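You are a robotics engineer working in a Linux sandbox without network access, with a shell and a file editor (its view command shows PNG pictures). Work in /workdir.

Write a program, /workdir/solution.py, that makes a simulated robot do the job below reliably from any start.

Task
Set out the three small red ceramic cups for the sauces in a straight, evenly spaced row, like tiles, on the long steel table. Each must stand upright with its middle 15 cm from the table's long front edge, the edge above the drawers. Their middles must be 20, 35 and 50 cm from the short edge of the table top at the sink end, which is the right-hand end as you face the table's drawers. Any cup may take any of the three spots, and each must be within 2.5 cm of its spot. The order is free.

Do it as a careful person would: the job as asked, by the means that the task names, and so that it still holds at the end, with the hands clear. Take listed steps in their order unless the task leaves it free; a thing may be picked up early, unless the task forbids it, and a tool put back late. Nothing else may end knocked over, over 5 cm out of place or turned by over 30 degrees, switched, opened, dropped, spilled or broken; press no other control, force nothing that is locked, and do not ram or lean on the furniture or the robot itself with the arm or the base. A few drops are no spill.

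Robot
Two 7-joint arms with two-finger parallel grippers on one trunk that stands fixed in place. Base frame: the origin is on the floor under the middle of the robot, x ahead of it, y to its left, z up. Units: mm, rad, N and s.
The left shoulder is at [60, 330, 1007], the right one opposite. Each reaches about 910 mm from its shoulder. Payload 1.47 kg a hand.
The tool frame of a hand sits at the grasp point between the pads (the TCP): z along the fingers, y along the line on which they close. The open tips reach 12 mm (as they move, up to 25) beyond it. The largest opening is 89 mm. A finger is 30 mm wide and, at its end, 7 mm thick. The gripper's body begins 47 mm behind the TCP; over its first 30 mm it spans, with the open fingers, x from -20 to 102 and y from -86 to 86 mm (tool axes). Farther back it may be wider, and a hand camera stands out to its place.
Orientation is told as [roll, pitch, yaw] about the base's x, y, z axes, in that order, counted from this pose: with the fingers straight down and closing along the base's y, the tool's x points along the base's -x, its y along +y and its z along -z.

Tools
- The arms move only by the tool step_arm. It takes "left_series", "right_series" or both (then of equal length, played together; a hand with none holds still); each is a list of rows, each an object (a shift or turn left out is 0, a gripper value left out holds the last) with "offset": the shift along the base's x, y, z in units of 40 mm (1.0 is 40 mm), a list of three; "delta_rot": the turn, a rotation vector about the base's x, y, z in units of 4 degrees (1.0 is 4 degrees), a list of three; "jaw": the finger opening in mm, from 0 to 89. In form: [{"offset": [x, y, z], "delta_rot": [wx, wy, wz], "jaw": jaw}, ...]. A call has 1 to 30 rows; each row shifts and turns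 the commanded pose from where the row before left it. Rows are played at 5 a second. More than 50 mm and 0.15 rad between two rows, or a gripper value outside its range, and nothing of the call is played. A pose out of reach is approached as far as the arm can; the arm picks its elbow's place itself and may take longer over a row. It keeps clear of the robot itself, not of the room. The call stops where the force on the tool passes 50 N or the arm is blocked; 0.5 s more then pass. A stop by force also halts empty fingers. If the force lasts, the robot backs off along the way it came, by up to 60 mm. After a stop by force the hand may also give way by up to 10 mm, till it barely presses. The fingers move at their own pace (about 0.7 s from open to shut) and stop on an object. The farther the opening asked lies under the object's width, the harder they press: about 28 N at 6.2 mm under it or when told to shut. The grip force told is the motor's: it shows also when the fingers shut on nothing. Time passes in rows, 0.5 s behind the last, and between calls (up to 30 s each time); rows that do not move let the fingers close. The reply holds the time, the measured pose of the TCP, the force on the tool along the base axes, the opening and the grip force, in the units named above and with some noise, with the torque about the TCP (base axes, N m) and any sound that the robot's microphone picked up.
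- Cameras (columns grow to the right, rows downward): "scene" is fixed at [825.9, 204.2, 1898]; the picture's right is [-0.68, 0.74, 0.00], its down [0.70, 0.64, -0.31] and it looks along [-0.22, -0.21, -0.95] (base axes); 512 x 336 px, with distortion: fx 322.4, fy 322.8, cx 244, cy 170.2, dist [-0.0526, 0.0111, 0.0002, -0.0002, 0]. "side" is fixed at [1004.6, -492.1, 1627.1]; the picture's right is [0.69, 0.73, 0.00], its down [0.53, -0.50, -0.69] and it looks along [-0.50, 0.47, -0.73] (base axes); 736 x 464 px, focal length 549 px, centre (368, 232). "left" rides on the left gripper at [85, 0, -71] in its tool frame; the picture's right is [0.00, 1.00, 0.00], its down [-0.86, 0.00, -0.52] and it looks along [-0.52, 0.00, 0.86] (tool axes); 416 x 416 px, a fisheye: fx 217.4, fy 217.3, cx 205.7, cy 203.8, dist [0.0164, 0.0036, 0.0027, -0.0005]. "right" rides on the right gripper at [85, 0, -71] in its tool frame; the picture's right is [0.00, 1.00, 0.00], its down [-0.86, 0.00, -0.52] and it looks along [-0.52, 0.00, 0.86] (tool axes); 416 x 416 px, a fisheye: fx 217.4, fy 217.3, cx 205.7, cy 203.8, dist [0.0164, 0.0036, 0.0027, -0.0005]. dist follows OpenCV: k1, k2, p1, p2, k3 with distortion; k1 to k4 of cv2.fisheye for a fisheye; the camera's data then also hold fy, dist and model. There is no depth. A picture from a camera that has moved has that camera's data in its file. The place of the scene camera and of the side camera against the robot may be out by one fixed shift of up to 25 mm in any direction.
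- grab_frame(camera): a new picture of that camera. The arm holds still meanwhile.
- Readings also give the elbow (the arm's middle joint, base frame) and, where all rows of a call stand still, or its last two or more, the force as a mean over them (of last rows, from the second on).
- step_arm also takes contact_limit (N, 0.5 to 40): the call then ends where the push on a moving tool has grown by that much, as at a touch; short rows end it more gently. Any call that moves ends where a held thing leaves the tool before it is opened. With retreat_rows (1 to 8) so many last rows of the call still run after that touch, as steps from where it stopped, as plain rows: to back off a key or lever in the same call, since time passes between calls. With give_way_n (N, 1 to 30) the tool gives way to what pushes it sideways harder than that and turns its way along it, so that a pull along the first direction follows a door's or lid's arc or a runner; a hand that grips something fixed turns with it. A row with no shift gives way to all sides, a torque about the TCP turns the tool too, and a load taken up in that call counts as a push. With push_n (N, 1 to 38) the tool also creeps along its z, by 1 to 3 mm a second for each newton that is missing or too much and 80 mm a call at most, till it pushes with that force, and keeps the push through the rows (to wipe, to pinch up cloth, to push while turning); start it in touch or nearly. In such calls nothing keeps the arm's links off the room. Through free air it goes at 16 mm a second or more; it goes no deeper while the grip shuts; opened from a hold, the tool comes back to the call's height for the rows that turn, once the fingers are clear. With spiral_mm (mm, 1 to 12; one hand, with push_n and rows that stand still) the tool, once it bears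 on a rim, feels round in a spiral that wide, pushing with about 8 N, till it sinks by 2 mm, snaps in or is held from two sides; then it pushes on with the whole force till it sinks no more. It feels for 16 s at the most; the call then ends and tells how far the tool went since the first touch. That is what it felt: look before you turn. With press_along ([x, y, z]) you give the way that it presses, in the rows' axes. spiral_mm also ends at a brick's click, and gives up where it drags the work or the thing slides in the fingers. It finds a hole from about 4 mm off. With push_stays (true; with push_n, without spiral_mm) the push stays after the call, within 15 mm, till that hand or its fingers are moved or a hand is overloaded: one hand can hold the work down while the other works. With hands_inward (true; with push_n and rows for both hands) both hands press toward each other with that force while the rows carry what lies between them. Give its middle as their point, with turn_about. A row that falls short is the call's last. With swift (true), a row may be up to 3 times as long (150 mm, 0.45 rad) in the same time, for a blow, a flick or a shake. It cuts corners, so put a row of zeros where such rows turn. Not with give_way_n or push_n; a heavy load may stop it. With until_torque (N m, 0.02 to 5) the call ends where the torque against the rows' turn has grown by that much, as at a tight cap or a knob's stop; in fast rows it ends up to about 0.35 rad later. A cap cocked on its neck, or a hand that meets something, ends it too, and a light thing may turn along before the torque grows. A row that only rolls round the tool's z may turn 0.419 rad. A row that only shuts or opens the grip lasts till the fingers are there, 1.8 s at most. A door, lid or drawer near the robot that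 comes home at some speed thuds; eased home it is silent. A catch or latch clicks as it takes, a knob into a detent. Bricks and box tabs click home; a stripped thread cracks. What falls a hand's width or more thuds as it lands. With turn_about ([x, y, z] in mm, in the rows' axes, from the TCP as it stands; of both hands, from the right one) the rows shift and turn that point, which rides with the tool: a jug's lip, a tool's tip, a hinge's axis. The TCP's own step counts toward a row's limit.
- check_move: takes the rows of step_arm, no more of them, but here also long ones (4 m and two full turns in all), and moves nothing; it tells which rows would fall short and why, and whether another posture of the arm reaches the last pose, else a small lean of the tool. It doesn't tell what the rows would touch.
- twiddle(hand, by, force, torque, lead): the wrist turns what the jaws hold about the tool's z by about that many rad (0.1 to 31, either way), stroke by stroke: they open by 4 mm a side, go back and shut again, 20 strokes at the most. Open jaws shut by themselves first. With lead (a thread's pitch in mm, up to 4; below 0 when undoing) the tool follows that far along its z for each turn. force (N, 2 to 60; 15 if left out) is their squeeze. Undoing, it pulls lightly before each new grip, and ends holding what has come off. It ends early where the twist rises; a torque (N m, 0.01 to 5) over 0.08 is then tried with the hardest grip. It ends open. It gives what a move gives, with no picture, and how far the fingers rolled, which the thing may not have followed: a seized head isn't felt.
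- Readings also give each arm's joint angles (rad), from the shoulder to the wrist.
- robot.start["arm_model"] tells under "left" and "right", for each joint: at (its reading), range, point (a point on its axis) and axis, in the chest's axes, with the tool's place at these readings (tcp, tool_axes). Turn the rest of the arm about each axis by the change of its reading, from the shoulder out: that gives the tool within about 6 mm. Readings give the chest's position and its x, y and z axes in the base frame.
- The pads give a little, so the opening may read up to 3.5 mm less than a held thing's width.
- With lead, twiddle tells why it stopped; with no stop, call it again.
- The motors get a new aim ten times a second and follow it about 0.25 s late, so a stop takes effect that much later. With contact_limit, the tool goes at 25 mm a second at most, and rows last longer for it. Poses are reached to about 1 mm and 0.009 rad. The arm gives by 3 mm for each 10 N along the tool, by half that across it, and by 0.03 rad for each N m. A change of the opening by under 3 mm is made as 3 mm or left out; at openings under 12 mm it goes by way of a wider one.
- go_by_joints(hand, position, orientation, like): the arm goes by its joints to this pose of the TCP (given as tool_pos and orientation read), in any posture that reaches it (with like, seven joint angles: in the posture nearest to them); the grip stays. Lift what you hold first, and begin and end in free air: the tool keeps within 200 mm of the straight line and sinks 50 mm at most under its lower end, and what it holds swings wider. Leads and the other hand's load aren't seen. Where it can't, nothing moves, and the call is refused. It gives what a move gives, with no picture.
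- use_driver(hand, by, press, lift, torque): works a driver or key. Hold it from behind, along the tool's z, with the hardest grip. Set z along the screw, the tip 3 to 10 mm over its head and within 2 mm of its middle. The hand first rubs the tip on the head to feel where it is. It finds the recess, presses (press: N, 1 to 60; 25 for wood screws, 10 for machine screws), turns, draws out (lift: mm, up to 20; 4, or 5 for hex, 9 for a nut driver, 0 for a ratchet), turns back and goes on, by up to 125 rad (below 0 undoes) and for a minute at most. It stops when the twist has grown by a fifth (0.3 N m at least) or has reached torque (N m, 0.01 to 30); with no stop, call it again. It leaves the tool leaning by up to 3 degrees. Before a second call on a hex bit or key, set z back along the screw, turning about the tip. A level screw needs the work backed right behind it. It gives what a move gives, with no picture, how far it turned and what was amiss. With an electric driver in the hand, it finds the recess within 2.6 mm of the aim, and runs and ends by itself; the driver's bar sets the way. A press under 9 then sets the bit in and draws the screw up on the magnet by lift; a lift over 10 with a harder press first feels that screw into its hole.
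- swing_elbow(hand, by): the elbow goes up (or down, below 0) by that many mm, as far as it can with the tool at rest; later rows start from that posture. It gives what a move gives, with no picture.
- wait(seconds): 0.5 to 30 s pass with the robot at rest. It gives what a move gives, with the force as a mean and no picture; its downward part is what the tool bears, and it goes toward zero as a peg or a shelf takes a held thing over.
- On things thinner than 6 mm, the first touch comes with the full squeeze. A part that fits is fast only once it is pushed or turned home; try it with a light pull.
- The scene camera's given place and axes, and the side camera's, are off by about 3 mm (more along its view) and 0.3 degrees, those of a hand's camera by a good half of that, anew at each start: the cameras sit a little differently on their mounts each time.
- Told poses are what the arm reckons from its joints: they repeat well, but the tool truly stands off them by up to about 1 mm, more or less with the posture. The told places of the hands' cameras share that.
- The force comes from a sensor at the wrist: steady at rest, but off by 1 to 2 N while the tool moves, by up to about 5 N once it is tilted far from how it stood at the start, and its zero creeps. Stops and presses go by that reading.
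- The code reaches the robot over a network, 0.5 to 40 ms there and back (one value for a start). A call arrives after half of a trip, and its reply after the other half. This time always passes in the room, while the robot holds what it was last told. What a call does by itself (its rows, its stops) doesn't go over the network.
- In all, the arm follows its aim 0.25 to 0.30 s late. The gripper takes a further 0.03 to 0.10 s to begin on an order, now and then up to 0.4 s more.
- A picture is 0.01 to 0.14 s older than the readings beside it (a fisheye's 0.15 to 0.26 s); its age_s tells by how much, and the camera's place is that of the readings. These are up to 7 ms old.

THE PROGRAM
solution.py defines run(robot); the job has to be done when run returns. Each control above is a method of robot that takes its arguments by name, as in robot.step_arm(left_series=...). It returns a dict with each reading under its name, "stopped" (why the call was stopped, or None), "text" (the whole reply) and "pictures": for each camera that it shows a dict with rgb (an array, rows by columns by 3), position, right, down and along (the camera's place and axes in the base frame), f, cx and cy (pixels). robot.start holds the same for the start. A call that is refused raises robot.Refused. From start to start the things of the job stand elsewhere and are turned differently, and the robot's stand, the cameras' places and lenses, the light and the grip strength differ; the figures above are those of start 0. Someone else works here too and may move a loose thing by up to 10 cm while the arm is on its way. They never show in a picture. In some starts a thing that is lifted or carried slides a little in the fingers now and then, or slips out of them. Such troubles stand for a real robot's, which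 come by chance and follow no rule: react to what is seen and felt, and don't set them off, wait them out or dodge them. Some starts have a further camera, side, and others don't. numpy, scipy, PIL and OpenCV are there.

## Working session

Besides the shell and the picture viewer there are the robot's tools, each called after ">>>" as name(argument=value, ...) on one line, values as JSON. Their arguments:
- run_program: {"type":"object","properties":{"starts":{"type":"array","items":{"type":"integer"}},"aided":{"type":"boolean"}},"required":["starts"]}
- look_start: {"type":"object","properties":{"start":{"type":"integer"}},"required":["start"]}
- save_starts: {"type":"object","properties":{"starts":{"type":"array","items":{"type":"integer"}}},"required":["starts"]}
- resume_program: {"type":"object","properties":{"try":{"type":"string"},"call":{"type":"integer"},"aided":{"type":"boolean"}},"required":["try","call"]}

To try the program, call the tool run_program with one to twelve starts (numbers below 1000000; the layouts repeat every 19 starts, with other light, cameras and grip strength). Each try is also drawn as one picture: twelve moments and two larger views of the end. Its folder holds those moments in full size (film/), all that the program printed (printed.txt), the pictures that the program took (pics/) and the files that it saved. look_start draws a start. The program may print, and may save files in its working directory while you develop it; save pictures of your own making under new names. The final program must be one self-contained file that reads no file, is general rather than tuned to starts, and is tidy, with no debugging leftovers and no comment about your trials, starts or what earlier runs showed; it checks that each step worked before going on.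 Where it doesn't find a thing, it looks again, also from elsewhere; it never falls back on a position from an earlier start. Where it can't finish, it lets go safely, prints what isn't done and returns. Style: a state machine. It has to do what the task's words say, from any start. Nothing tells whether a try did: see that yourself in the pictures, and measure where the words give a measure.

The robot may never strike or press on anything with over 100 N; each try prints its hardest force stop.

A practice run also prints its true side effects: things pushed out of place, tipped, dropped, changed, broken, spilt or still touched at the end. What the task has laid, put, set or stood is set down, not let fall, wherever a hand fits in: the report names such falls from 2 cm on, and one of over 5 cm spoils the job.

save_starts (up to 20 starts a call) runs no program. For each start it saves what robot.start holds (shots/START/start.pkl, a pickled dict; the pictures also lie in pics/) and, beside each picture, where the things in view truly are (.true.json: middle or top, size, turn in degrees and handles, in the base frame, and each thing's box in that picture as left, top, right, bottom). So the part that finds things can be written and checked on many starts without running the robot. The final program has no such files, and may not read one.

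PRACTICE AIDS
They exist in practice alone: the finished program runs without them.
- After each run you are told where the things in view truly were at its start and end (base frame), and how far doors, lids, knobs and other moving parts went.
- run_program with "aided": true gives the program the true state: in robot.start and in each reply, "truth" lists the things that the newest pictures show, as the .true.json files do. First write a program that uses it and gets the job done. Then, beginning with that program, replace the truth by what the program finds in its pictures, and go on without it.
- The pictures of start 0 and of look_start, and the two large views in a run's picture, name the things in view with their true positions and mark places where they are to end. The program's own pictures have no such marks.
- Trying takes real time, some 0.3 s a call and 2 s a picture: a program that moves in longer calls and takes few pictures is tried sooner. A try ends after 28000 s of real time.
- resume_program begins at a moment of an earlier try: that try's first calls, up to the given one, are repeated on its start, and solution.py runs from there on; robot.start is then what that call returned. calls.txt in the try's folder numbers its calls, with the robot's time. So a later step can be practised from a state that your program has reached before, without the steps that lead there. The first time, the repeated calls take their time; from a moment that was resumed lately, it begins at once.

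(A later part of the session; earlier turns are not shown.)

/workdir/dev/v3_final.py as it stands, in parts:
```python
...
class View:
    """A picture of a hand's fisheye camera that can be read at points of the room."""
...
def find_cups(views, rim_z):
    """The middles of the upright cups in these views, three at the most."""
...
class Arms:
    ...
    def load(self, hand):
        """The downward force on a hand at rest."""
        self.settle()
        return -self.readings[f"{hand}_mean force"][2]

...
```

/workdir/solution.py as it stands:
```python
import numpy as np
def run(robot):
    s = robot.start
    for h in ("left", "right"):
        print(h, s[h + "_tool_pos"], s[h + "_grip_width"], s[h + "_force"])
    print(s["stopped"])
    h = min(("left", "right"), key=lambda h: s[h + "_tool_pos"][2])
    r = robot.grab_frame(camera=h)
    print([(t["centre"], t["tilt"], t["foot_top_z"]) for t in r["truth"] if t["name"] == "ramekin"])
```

View /tmp/moved.png

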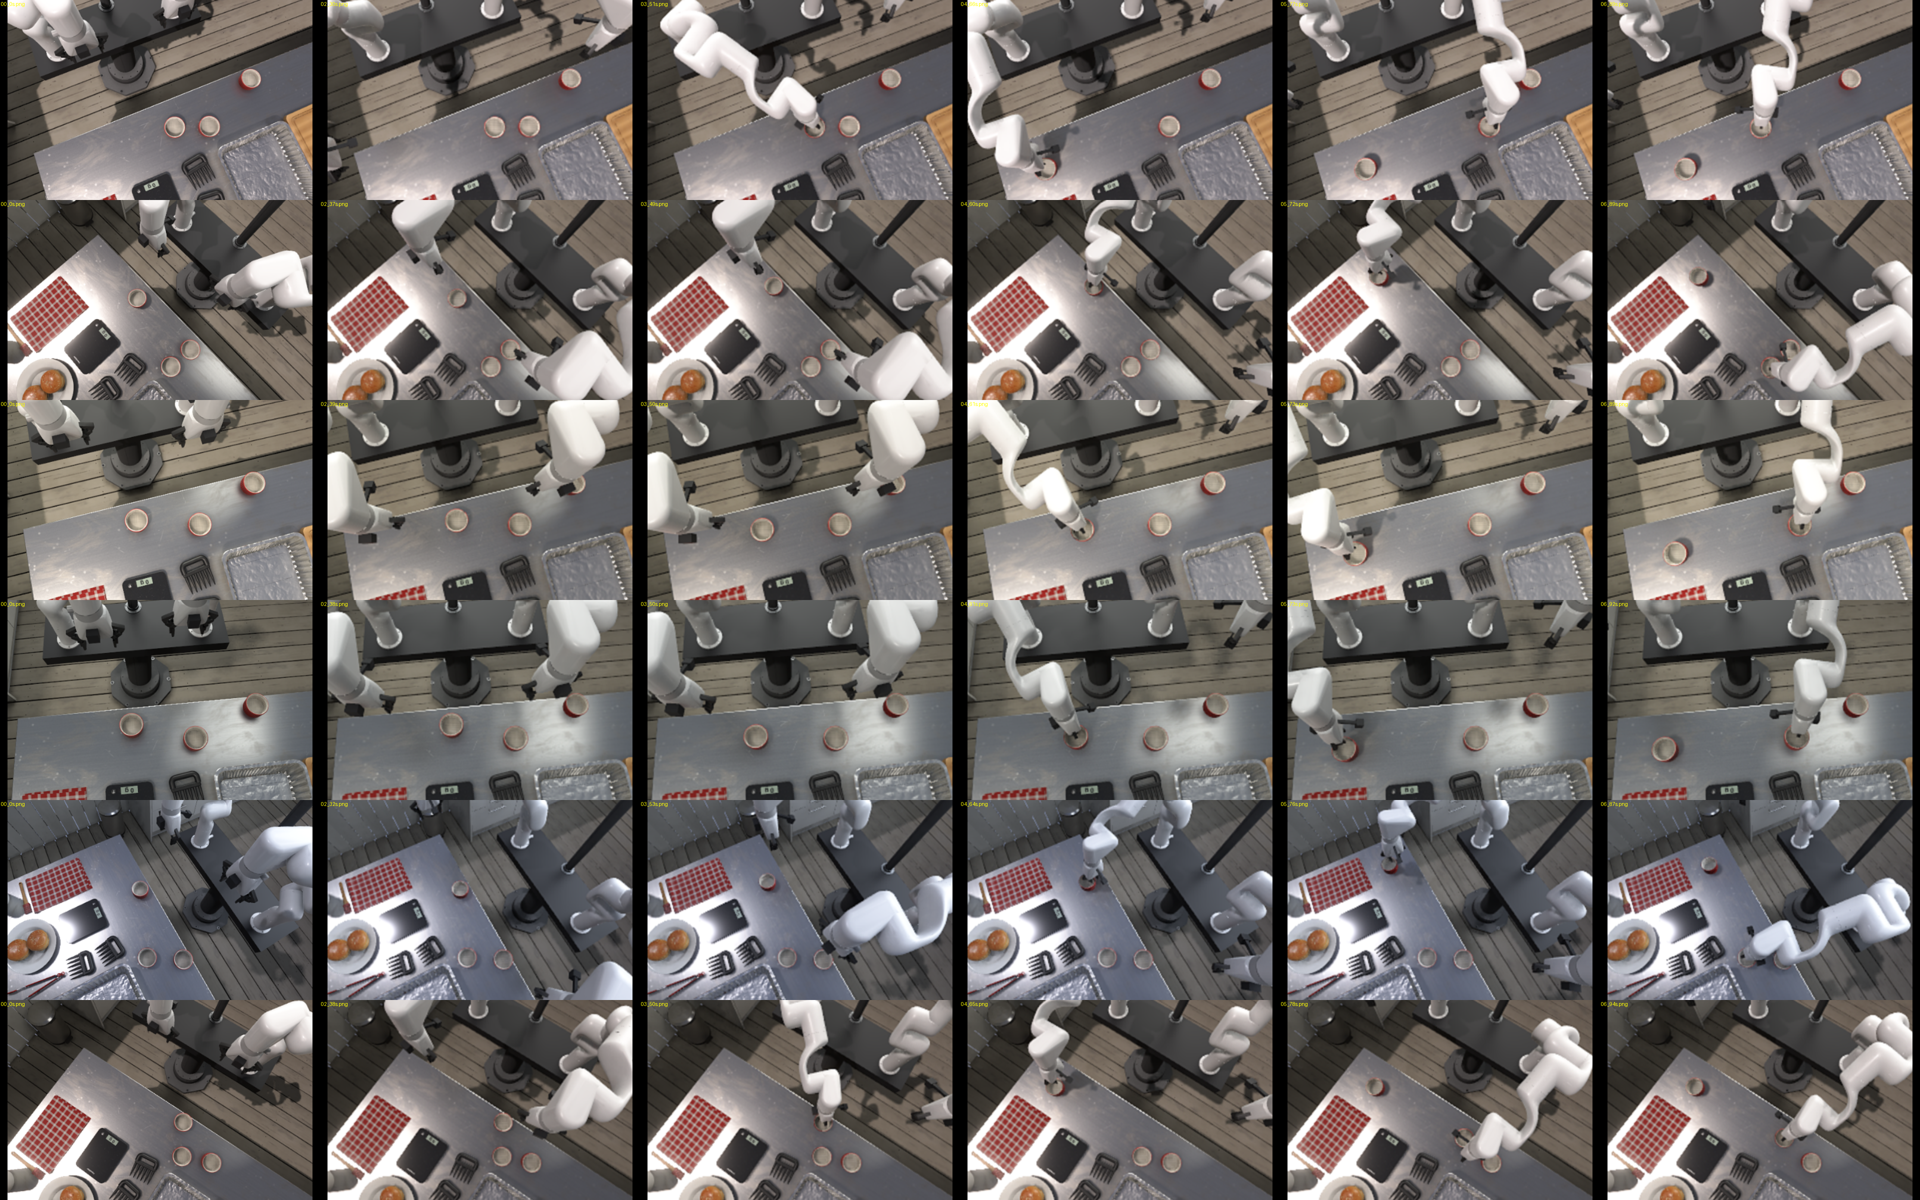

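```bash
cd /workdir && cat > /tmp/chk.py <<'EOF'
import sys,glob,json,re; sys.path.insert(0,'dev')
from v3_final import *
from PIL import Image
def view(f):
    p=json.load(open(f[:-4]+'.json')); p['rgb']=np.array(Image.open(f).convert('RGB')); return View(p)
for d in ('014_start4009','015_start76015'):
    fs=sorted(f for f in glob.glob(f'runs/{d}/pics/*.png') if not f.split('/')[-1].startswith('000'))
    print(d)
    for f in fs[8:18]:
        print('  ',f.split('/')[-1],sorted([c.round().tolist() for c in find_cups([view(f)],905.0)],key=lambda c:c[1]))
for d in sorted(glob.glob('runs/014_*')+glob.glob('runs/015_*')):
    L=[l.split() for l in open(d+'/calls.txt') if l[0].isdigit()]
    s=''.join({'step_arm':'s','wait':'w'}.get(l[3],'x') for l in L)
    r=[(m.start()+3,len(m.group(1))) for m in re.finditer(r'(?<=wssw)(s+)w',s) if len(m.group(1))!=5] 
    r=[(m.start(1)+2,len(m.group(1))) for m in re.finditer(r'xsswssw(s+)w',s) if len(m.group(1))!=5]
    if r: print(d,r)
EOF
python3 /tmp/chk.py
```

```text
014_start4009
   028_left.png [[684.0, 57.0], [738.0, 196.0], [614.0, 462.0]]
   029_right.png [[681.0, 63.0], [734.0, 201.0]]
   035_right.png [[681.0, 59.0]]
   051_left.png [[737.0, 196.0], [614.0, 462.0]]
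   052_right.png [[700.0, -346.0], [734.0, 200.0]]
   059_left.png [[738.0, 203.0]]
   075_left.png [[665.0, -1.0], [613.0, 462.0]]
   076_right.png [[700.0, -346.0], [662.0, 4.0]]
   082_right.png [[655.0, -93.0]]
   087_left.png [[659.0, -96.0], [614.0, 462.0]]
015_start76015
   027_left.png [[597.0, 167.0], [735.0, 246.0], [682.0, 376.0]]
   028_right.png []
   034_right.png [[599.0, 169.0], [738.0, 249.0]]
   050_left.png [[735.0, 247.0], [682.0, 377.0]]
   051_right.png [[696.0, -294.0]]
   057_left.png [[662.0, 210.0], [687.0, 376.0]]
   063_left.png [[657.0, 211.0], [682.0, 376.0]]
   064_right.png [[694.0, -294.0]]
   070_left.png [[661.0, 210.0], [688.0, 377.0]]
   086_left.png [[653.0, 3.0], [682.0, 376.0]]
runs/014_start4011 [(37, 6)]
runs/015_start512345 [(104, 6)]
runs/015_start76011 [(37, 6)]
runs/015_start76017 [(37, 6), (76, 6), (96, 6)]
```

>>> resume_program(try="014_start4011", call=37, aided=true)

```text
start 4011: the program ran to its end; ended at 63 s after 1 calls; force stops 0; side effects: ramekin is still touched; picture: runs/018_start4011/film.png
truly, at the start (base frame, mm): ramekin middle [497.0, 171.0, 883.0], turned 14.0 degrees; front of the carving table top [585.0, 0.0, 860.0], turned 0.0 degrees; ramekin middle [616.0, 282.0, 883.0], turned 179.0 degrees; ramekin middle [618.0, 460.0, 883.0], turned -91.0 degrees
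truly, at the end (base frame, mm): ramekin middle [599.0, -251.0, 884.0], turned -28.0 degrees; front of the carving table top [585.0, 0.0, 860.0], turned 0.0 degrees; ramekin middle [616.0, 282.0, 883.0], turned 179.0 degrees; ramekin middle [618.0, 460.0, 883.0], turned -91.0 degrees; kitchen scale tare button middle [764.0, -75.0, 879.0], slid to -0.0 (shut 0.0, open 2.0); right table drawer middle [661.0, 10.0, 719.0], slid to 0.0 (shut 0.0, open 380.0); tea towel middle [905.0, -288.0, 863.0], its own corners [[738.0, -174.0, 861.0], [740.0, -179.0, 863.0], [747.0, -178.0, 864.0], [751.0, -178.0, 866.0]], 27% lying open; kitchen scale middle [850.0, -20.0, 869.0], turned -90.0 degrees
truly, parts that move: kitchen scale tare button slides from 0 (shut) to 2 (open) mm: -0 at the start, -0 to -0 on the way, -0 at the end; right table drawer slides from 0 (shut) to 380 (open) mm: 0 at the start, 0 to 0 on the way, 0 at the end
left [400.8, 449.7, 1150.0] 88.8 [-0.4, 0.2, 0.1]
right [558.7, -256.9, 906.4] 7.6 [-0.1, 0.1, -1.6]
stopped in row 9 (right hand): the force on the tool changed by as much as was asked; the commanded pose now lies on the row's line, as far along as the tool got
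[([599.0, -251.0, 884.0], 2, [860.0, 909.0]), ([616.0, 282.0, 883.0], 0, [860.0, 906.0]), ([618.0, 460.0, 883.0], 0, [860.0, 906.0])]
```

>>> resume_program(try="015_start76011", call=37, aided=true)

```text
start 76011: the program ran to its end; ended at 60 s after 1 calls; force stops 0; side effects: ramekin is still touched; picture: runs/019_start76011/film.png
truly, at the start (base frame, mm): ramekin middle [552.0, 65.0, 883.0], turned -126.0 degrees; front of the carving table top [585.0, -50.0, 860.0], turned 0.0 degrees; ramekin middle [639.0, 221.0, 883.0], turned 88.0 degrees; ramekin middle [588.0, 465.0, 883.0], turned -121.0 degrees; meat claw middle [782.0, 134.0, 871.0], turned 8.0 degrees; kitchen scale tare button middle [764.0, -125.0, 879.0], slid to -0.0 (shut 0.0, open 2.0)
truly, at the end (base frame, mm): ramekin middle [601.0, -294.0, 884.0], turned -160.0 degrees; front of the carving table top [585.0, -50.0, 860.0], turned 0.0 degrees; ramekin middle [639.0, 221.0, 883.0], turned 88.0 degrees; ramekin middle [588.0, 465.0, 883.0], turned -121.0 degrees; kitchen scale tare button middle [764.0, -125.0, 879.0], slid to -0.0 (shut 0.0, open 2.0); right table drawer middle [661.0, -40.0, 719.0], slid to 0.0 (shut 0.0, open 380.0); tea towel middle [905.0, -338.0, 863.0], its own corners [[738.0, -224.0, 861.0], [740.0, -229.0, 863.0], [747.0, -228.0, 864.0], [751.0, -228.0, 866.0]], 27% lying open; kitchen scale middle [850.0, -70.0, 869.0], turned -90.0 degrees
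truly, parts that move: kitchen scale tare button slides from 0 (shut) to 2 (open) mm: -0 at the start, -0 to -0 on the way, -0 at the end; right table drawer slides from 0 (shut) to 380 (open) mm: 0 at the start, 0 to 0 on the way, 0 at the end
left [400.9, 449.9, 1149.9] 88.8 [-0.3, -0.4, 0.1]
right [560.3, -297.3, 908.6] 7.6 [0.0, -0.1, -1.7]
stopped in row 9 (right hand): the force on the tool changed by as much as was asked; the commanded pose now lies on the row's line, as far along as the tool got
[([601.0, -294.0, 884.0], 1, [860.0, 909.0]), ([639.0, 221.0, 883.0], 0, [860.0, 906.0]), ([588.0, 465.0, 883.0], 0, [860.0, 906.0])]
```

>>> resume_program(try="015_start512345", call=104, aided=true)

```text
start 512345: the program ran to its end; ended at 156 s after 1 calls; force stops 0; side effects: ramekin is still touched; picture: runs/020_start512345/film.png
truly, at the start (base frame, mm): ramekin middle [583.0, -44.0, 883.0], turned 143.0 degrees; front of the carving table top [635.0, -50.0, 860.0], turned 0.0 degrees; ramekin middle [657.0, 188.0, 883.0], turned -1.0 degrees; ramekin middle [550.0, 446.0, 883.0], turned -112.0 degrees
truly, at the end (base frame, mm): ramekin middle [650.0, -298.0, 883.0], turned 125.0 degrees; front of the carving table top [635.0, -50.0, 860.0], turned 0.0 degrees; ramekin middle [650.0, -147.0, 883.0], turned -34.0 degrees; ramekin middle [650.0, 3.0, 884.0], turned -156.0 degrees; right table drawer middle [711.0, -40.0, 719.0], slid to 0.0 (shut 0.0, open 380.0); meat claw middle [832.0, 134.0, 871.0], turned 8.0 degrees; kitchen scale tare button middle [814.0, -125.0, 879.0], slid to -0.0 (shut 0.0, open 2.0); kitchen scale middle [900.0, -70.0, 869.0], turned -90.0 degrees; meat claw middle [987.0, 131.0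, 871.0], turned -6.0 degrees
truly, parts that move: kitchen scale tare button slides from 0 (shut) to 2 (open) mm: -0 at the start, -0 to -0 on the way, -0 at the end; right table drawer slides from 0 (shut) to 380 (open) mm: 0 at the start, 0 to 0 on the way, 0 at the end; middle table drawer slides from 0 (shut) to 380 (open) mm: 0 at the start, 0 to 0 on the way, 0 at the end
left [613.1, 24.1, 911.8] 8.0 [0.3, 0.2, -1.5]
right [400.3, -448.9, 1150.0] 88.9 [-0.1, -0.4, 0.0]
stopped in row 8 (left hand): the force on the tool changed by as much as was asked; the commanded pose now lies on the row's line, as far along as the tool got
[([650.0, -298.0, 883.0], 0, [860.0, 906.0]), ([650.0, -147.0, 883.0], 0, [860.0, 906.0]), ([650.0, 3.0, 884.0], 1, [860.0, 908.0])]
```

```bash
cd /workdir && cp dev/v3_final.py solution.py && cmp solution.py runs/015_start512345/solution.py && cmp solution.py runs/014_start4009/solution.py && python3 -c "import solution; print(solution.run)" && grep -nE "open\(|truth|pickle|FAULT|start [0-9]" solution.py; wc -l solution.py
```

```text
<function run at 0x7f3d15755940>
650 solution.py
```

>>> run_program(starts=[900001,900006])

```text
start 900001: the program ran to its end; ended at 156 s after 100 calls; force stops 0; side effects: none; picture: runs/021_start900001/film.png
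truly, at the start (base frame, mm): ramekin middle [703.0, -16.0, 883.0], turned -59.0 degrees; front of the carving table top [685.0, -100.0, 860.0], turned 0.0 degrees; ramekin middle [686.0, 209.0, 883.0], turned 40.0 degrees; ramekin middle [711.0, 502.0, 883.0], turned 175.0 degrees
truly, at the end (base frame, mm): ramekin middle [699.0, -346.0, 883.0], turned -85.0 degrees; front of the carving table top [685.0, -100.0, 860.0], turned 0.0 degrees; ramekin middle [699.0, -196.0, 883.0], turned 7.0 degrees; ramekin middle [698.0, -47.0, 883.0], turned 128.0 degrees; kitchen scale tare button middle [864.0, -175.0, 879.0], slid to -0.0 (shut 0.0, open 2.0); meat claw middle [882.0, 84.0, 871.0], turned 8.0 degrees
truly, parts that move: kitchen scale tare button slides from 0 (shut) to 2 (open) mm: -0 at the start, -0 to -0 on the way, -0 at the end; right table drawer slides from 0 (shut) to 380 (open) mm: 0 at the start, 0 to 0 on the way, 0 at the end; middle table drawer slides from 0 (shut) to 380 (open) mm: 0 at the start, 0 to 0 on the way, 0 at the end
Done: the cups stand within 2 mm of their spots.

start 900006: the program ran to its end; ended at 153 s after 100 calls; force stops 0; side effects: none; picture: runs/021_start900006/film.png
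truly, at the start (base frame, mm): ramekin middle [570.0, -60.0, 883.0], turned -25.0 degrees; front of the carving table top [635.0, -100.0, 860.0], turned 0.0 degrees; ramekin middle [693.0, 109.0, 883.0], turned 101.0 degrees; ramekin middle [675.0, 350.0, 883.0], turned 96.0 degrees
truly, at the end (base frame, mm): ramekin middle [650.0, -350.0, 883.0], turned -55.0 degrees; front of the carving table top [635.0, -100.0, 860.0], turned 0.0 degrees; ramekin middle [649.0, -202.0, 883.0], turned 74.0 degrees; ramekin middle [649.0, -51.0, 883.0], turned 63.0 degrees; kitchen scale tare button middle [814.0, -175.0, 879.0], slid to -0.0 (shut 0.0, open 2.0); meat claw middle [832.0, 84.0, 871.0], turned 8.0 degrees; kitchen scale middle [900.0, -120.0, 869.0], turned -90.0 degrees
truly, parts that move: kitchen scale tare button slides from 0 (shut) to 2 (open) mm: -0 at the start, -0 to -0 on the way, -0 at the end; right table drawer slides from 0 (shut) to 380 (open) mm: 0 at the start, 0 to 0 on the way, 0 at the end; middle table drawer slides from 0 (shut) to 380 (open) mm: 0 at the start, 0 to 0 on the way, 0 at the end
Done: the cups stand within 1 mm of their spots.
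```

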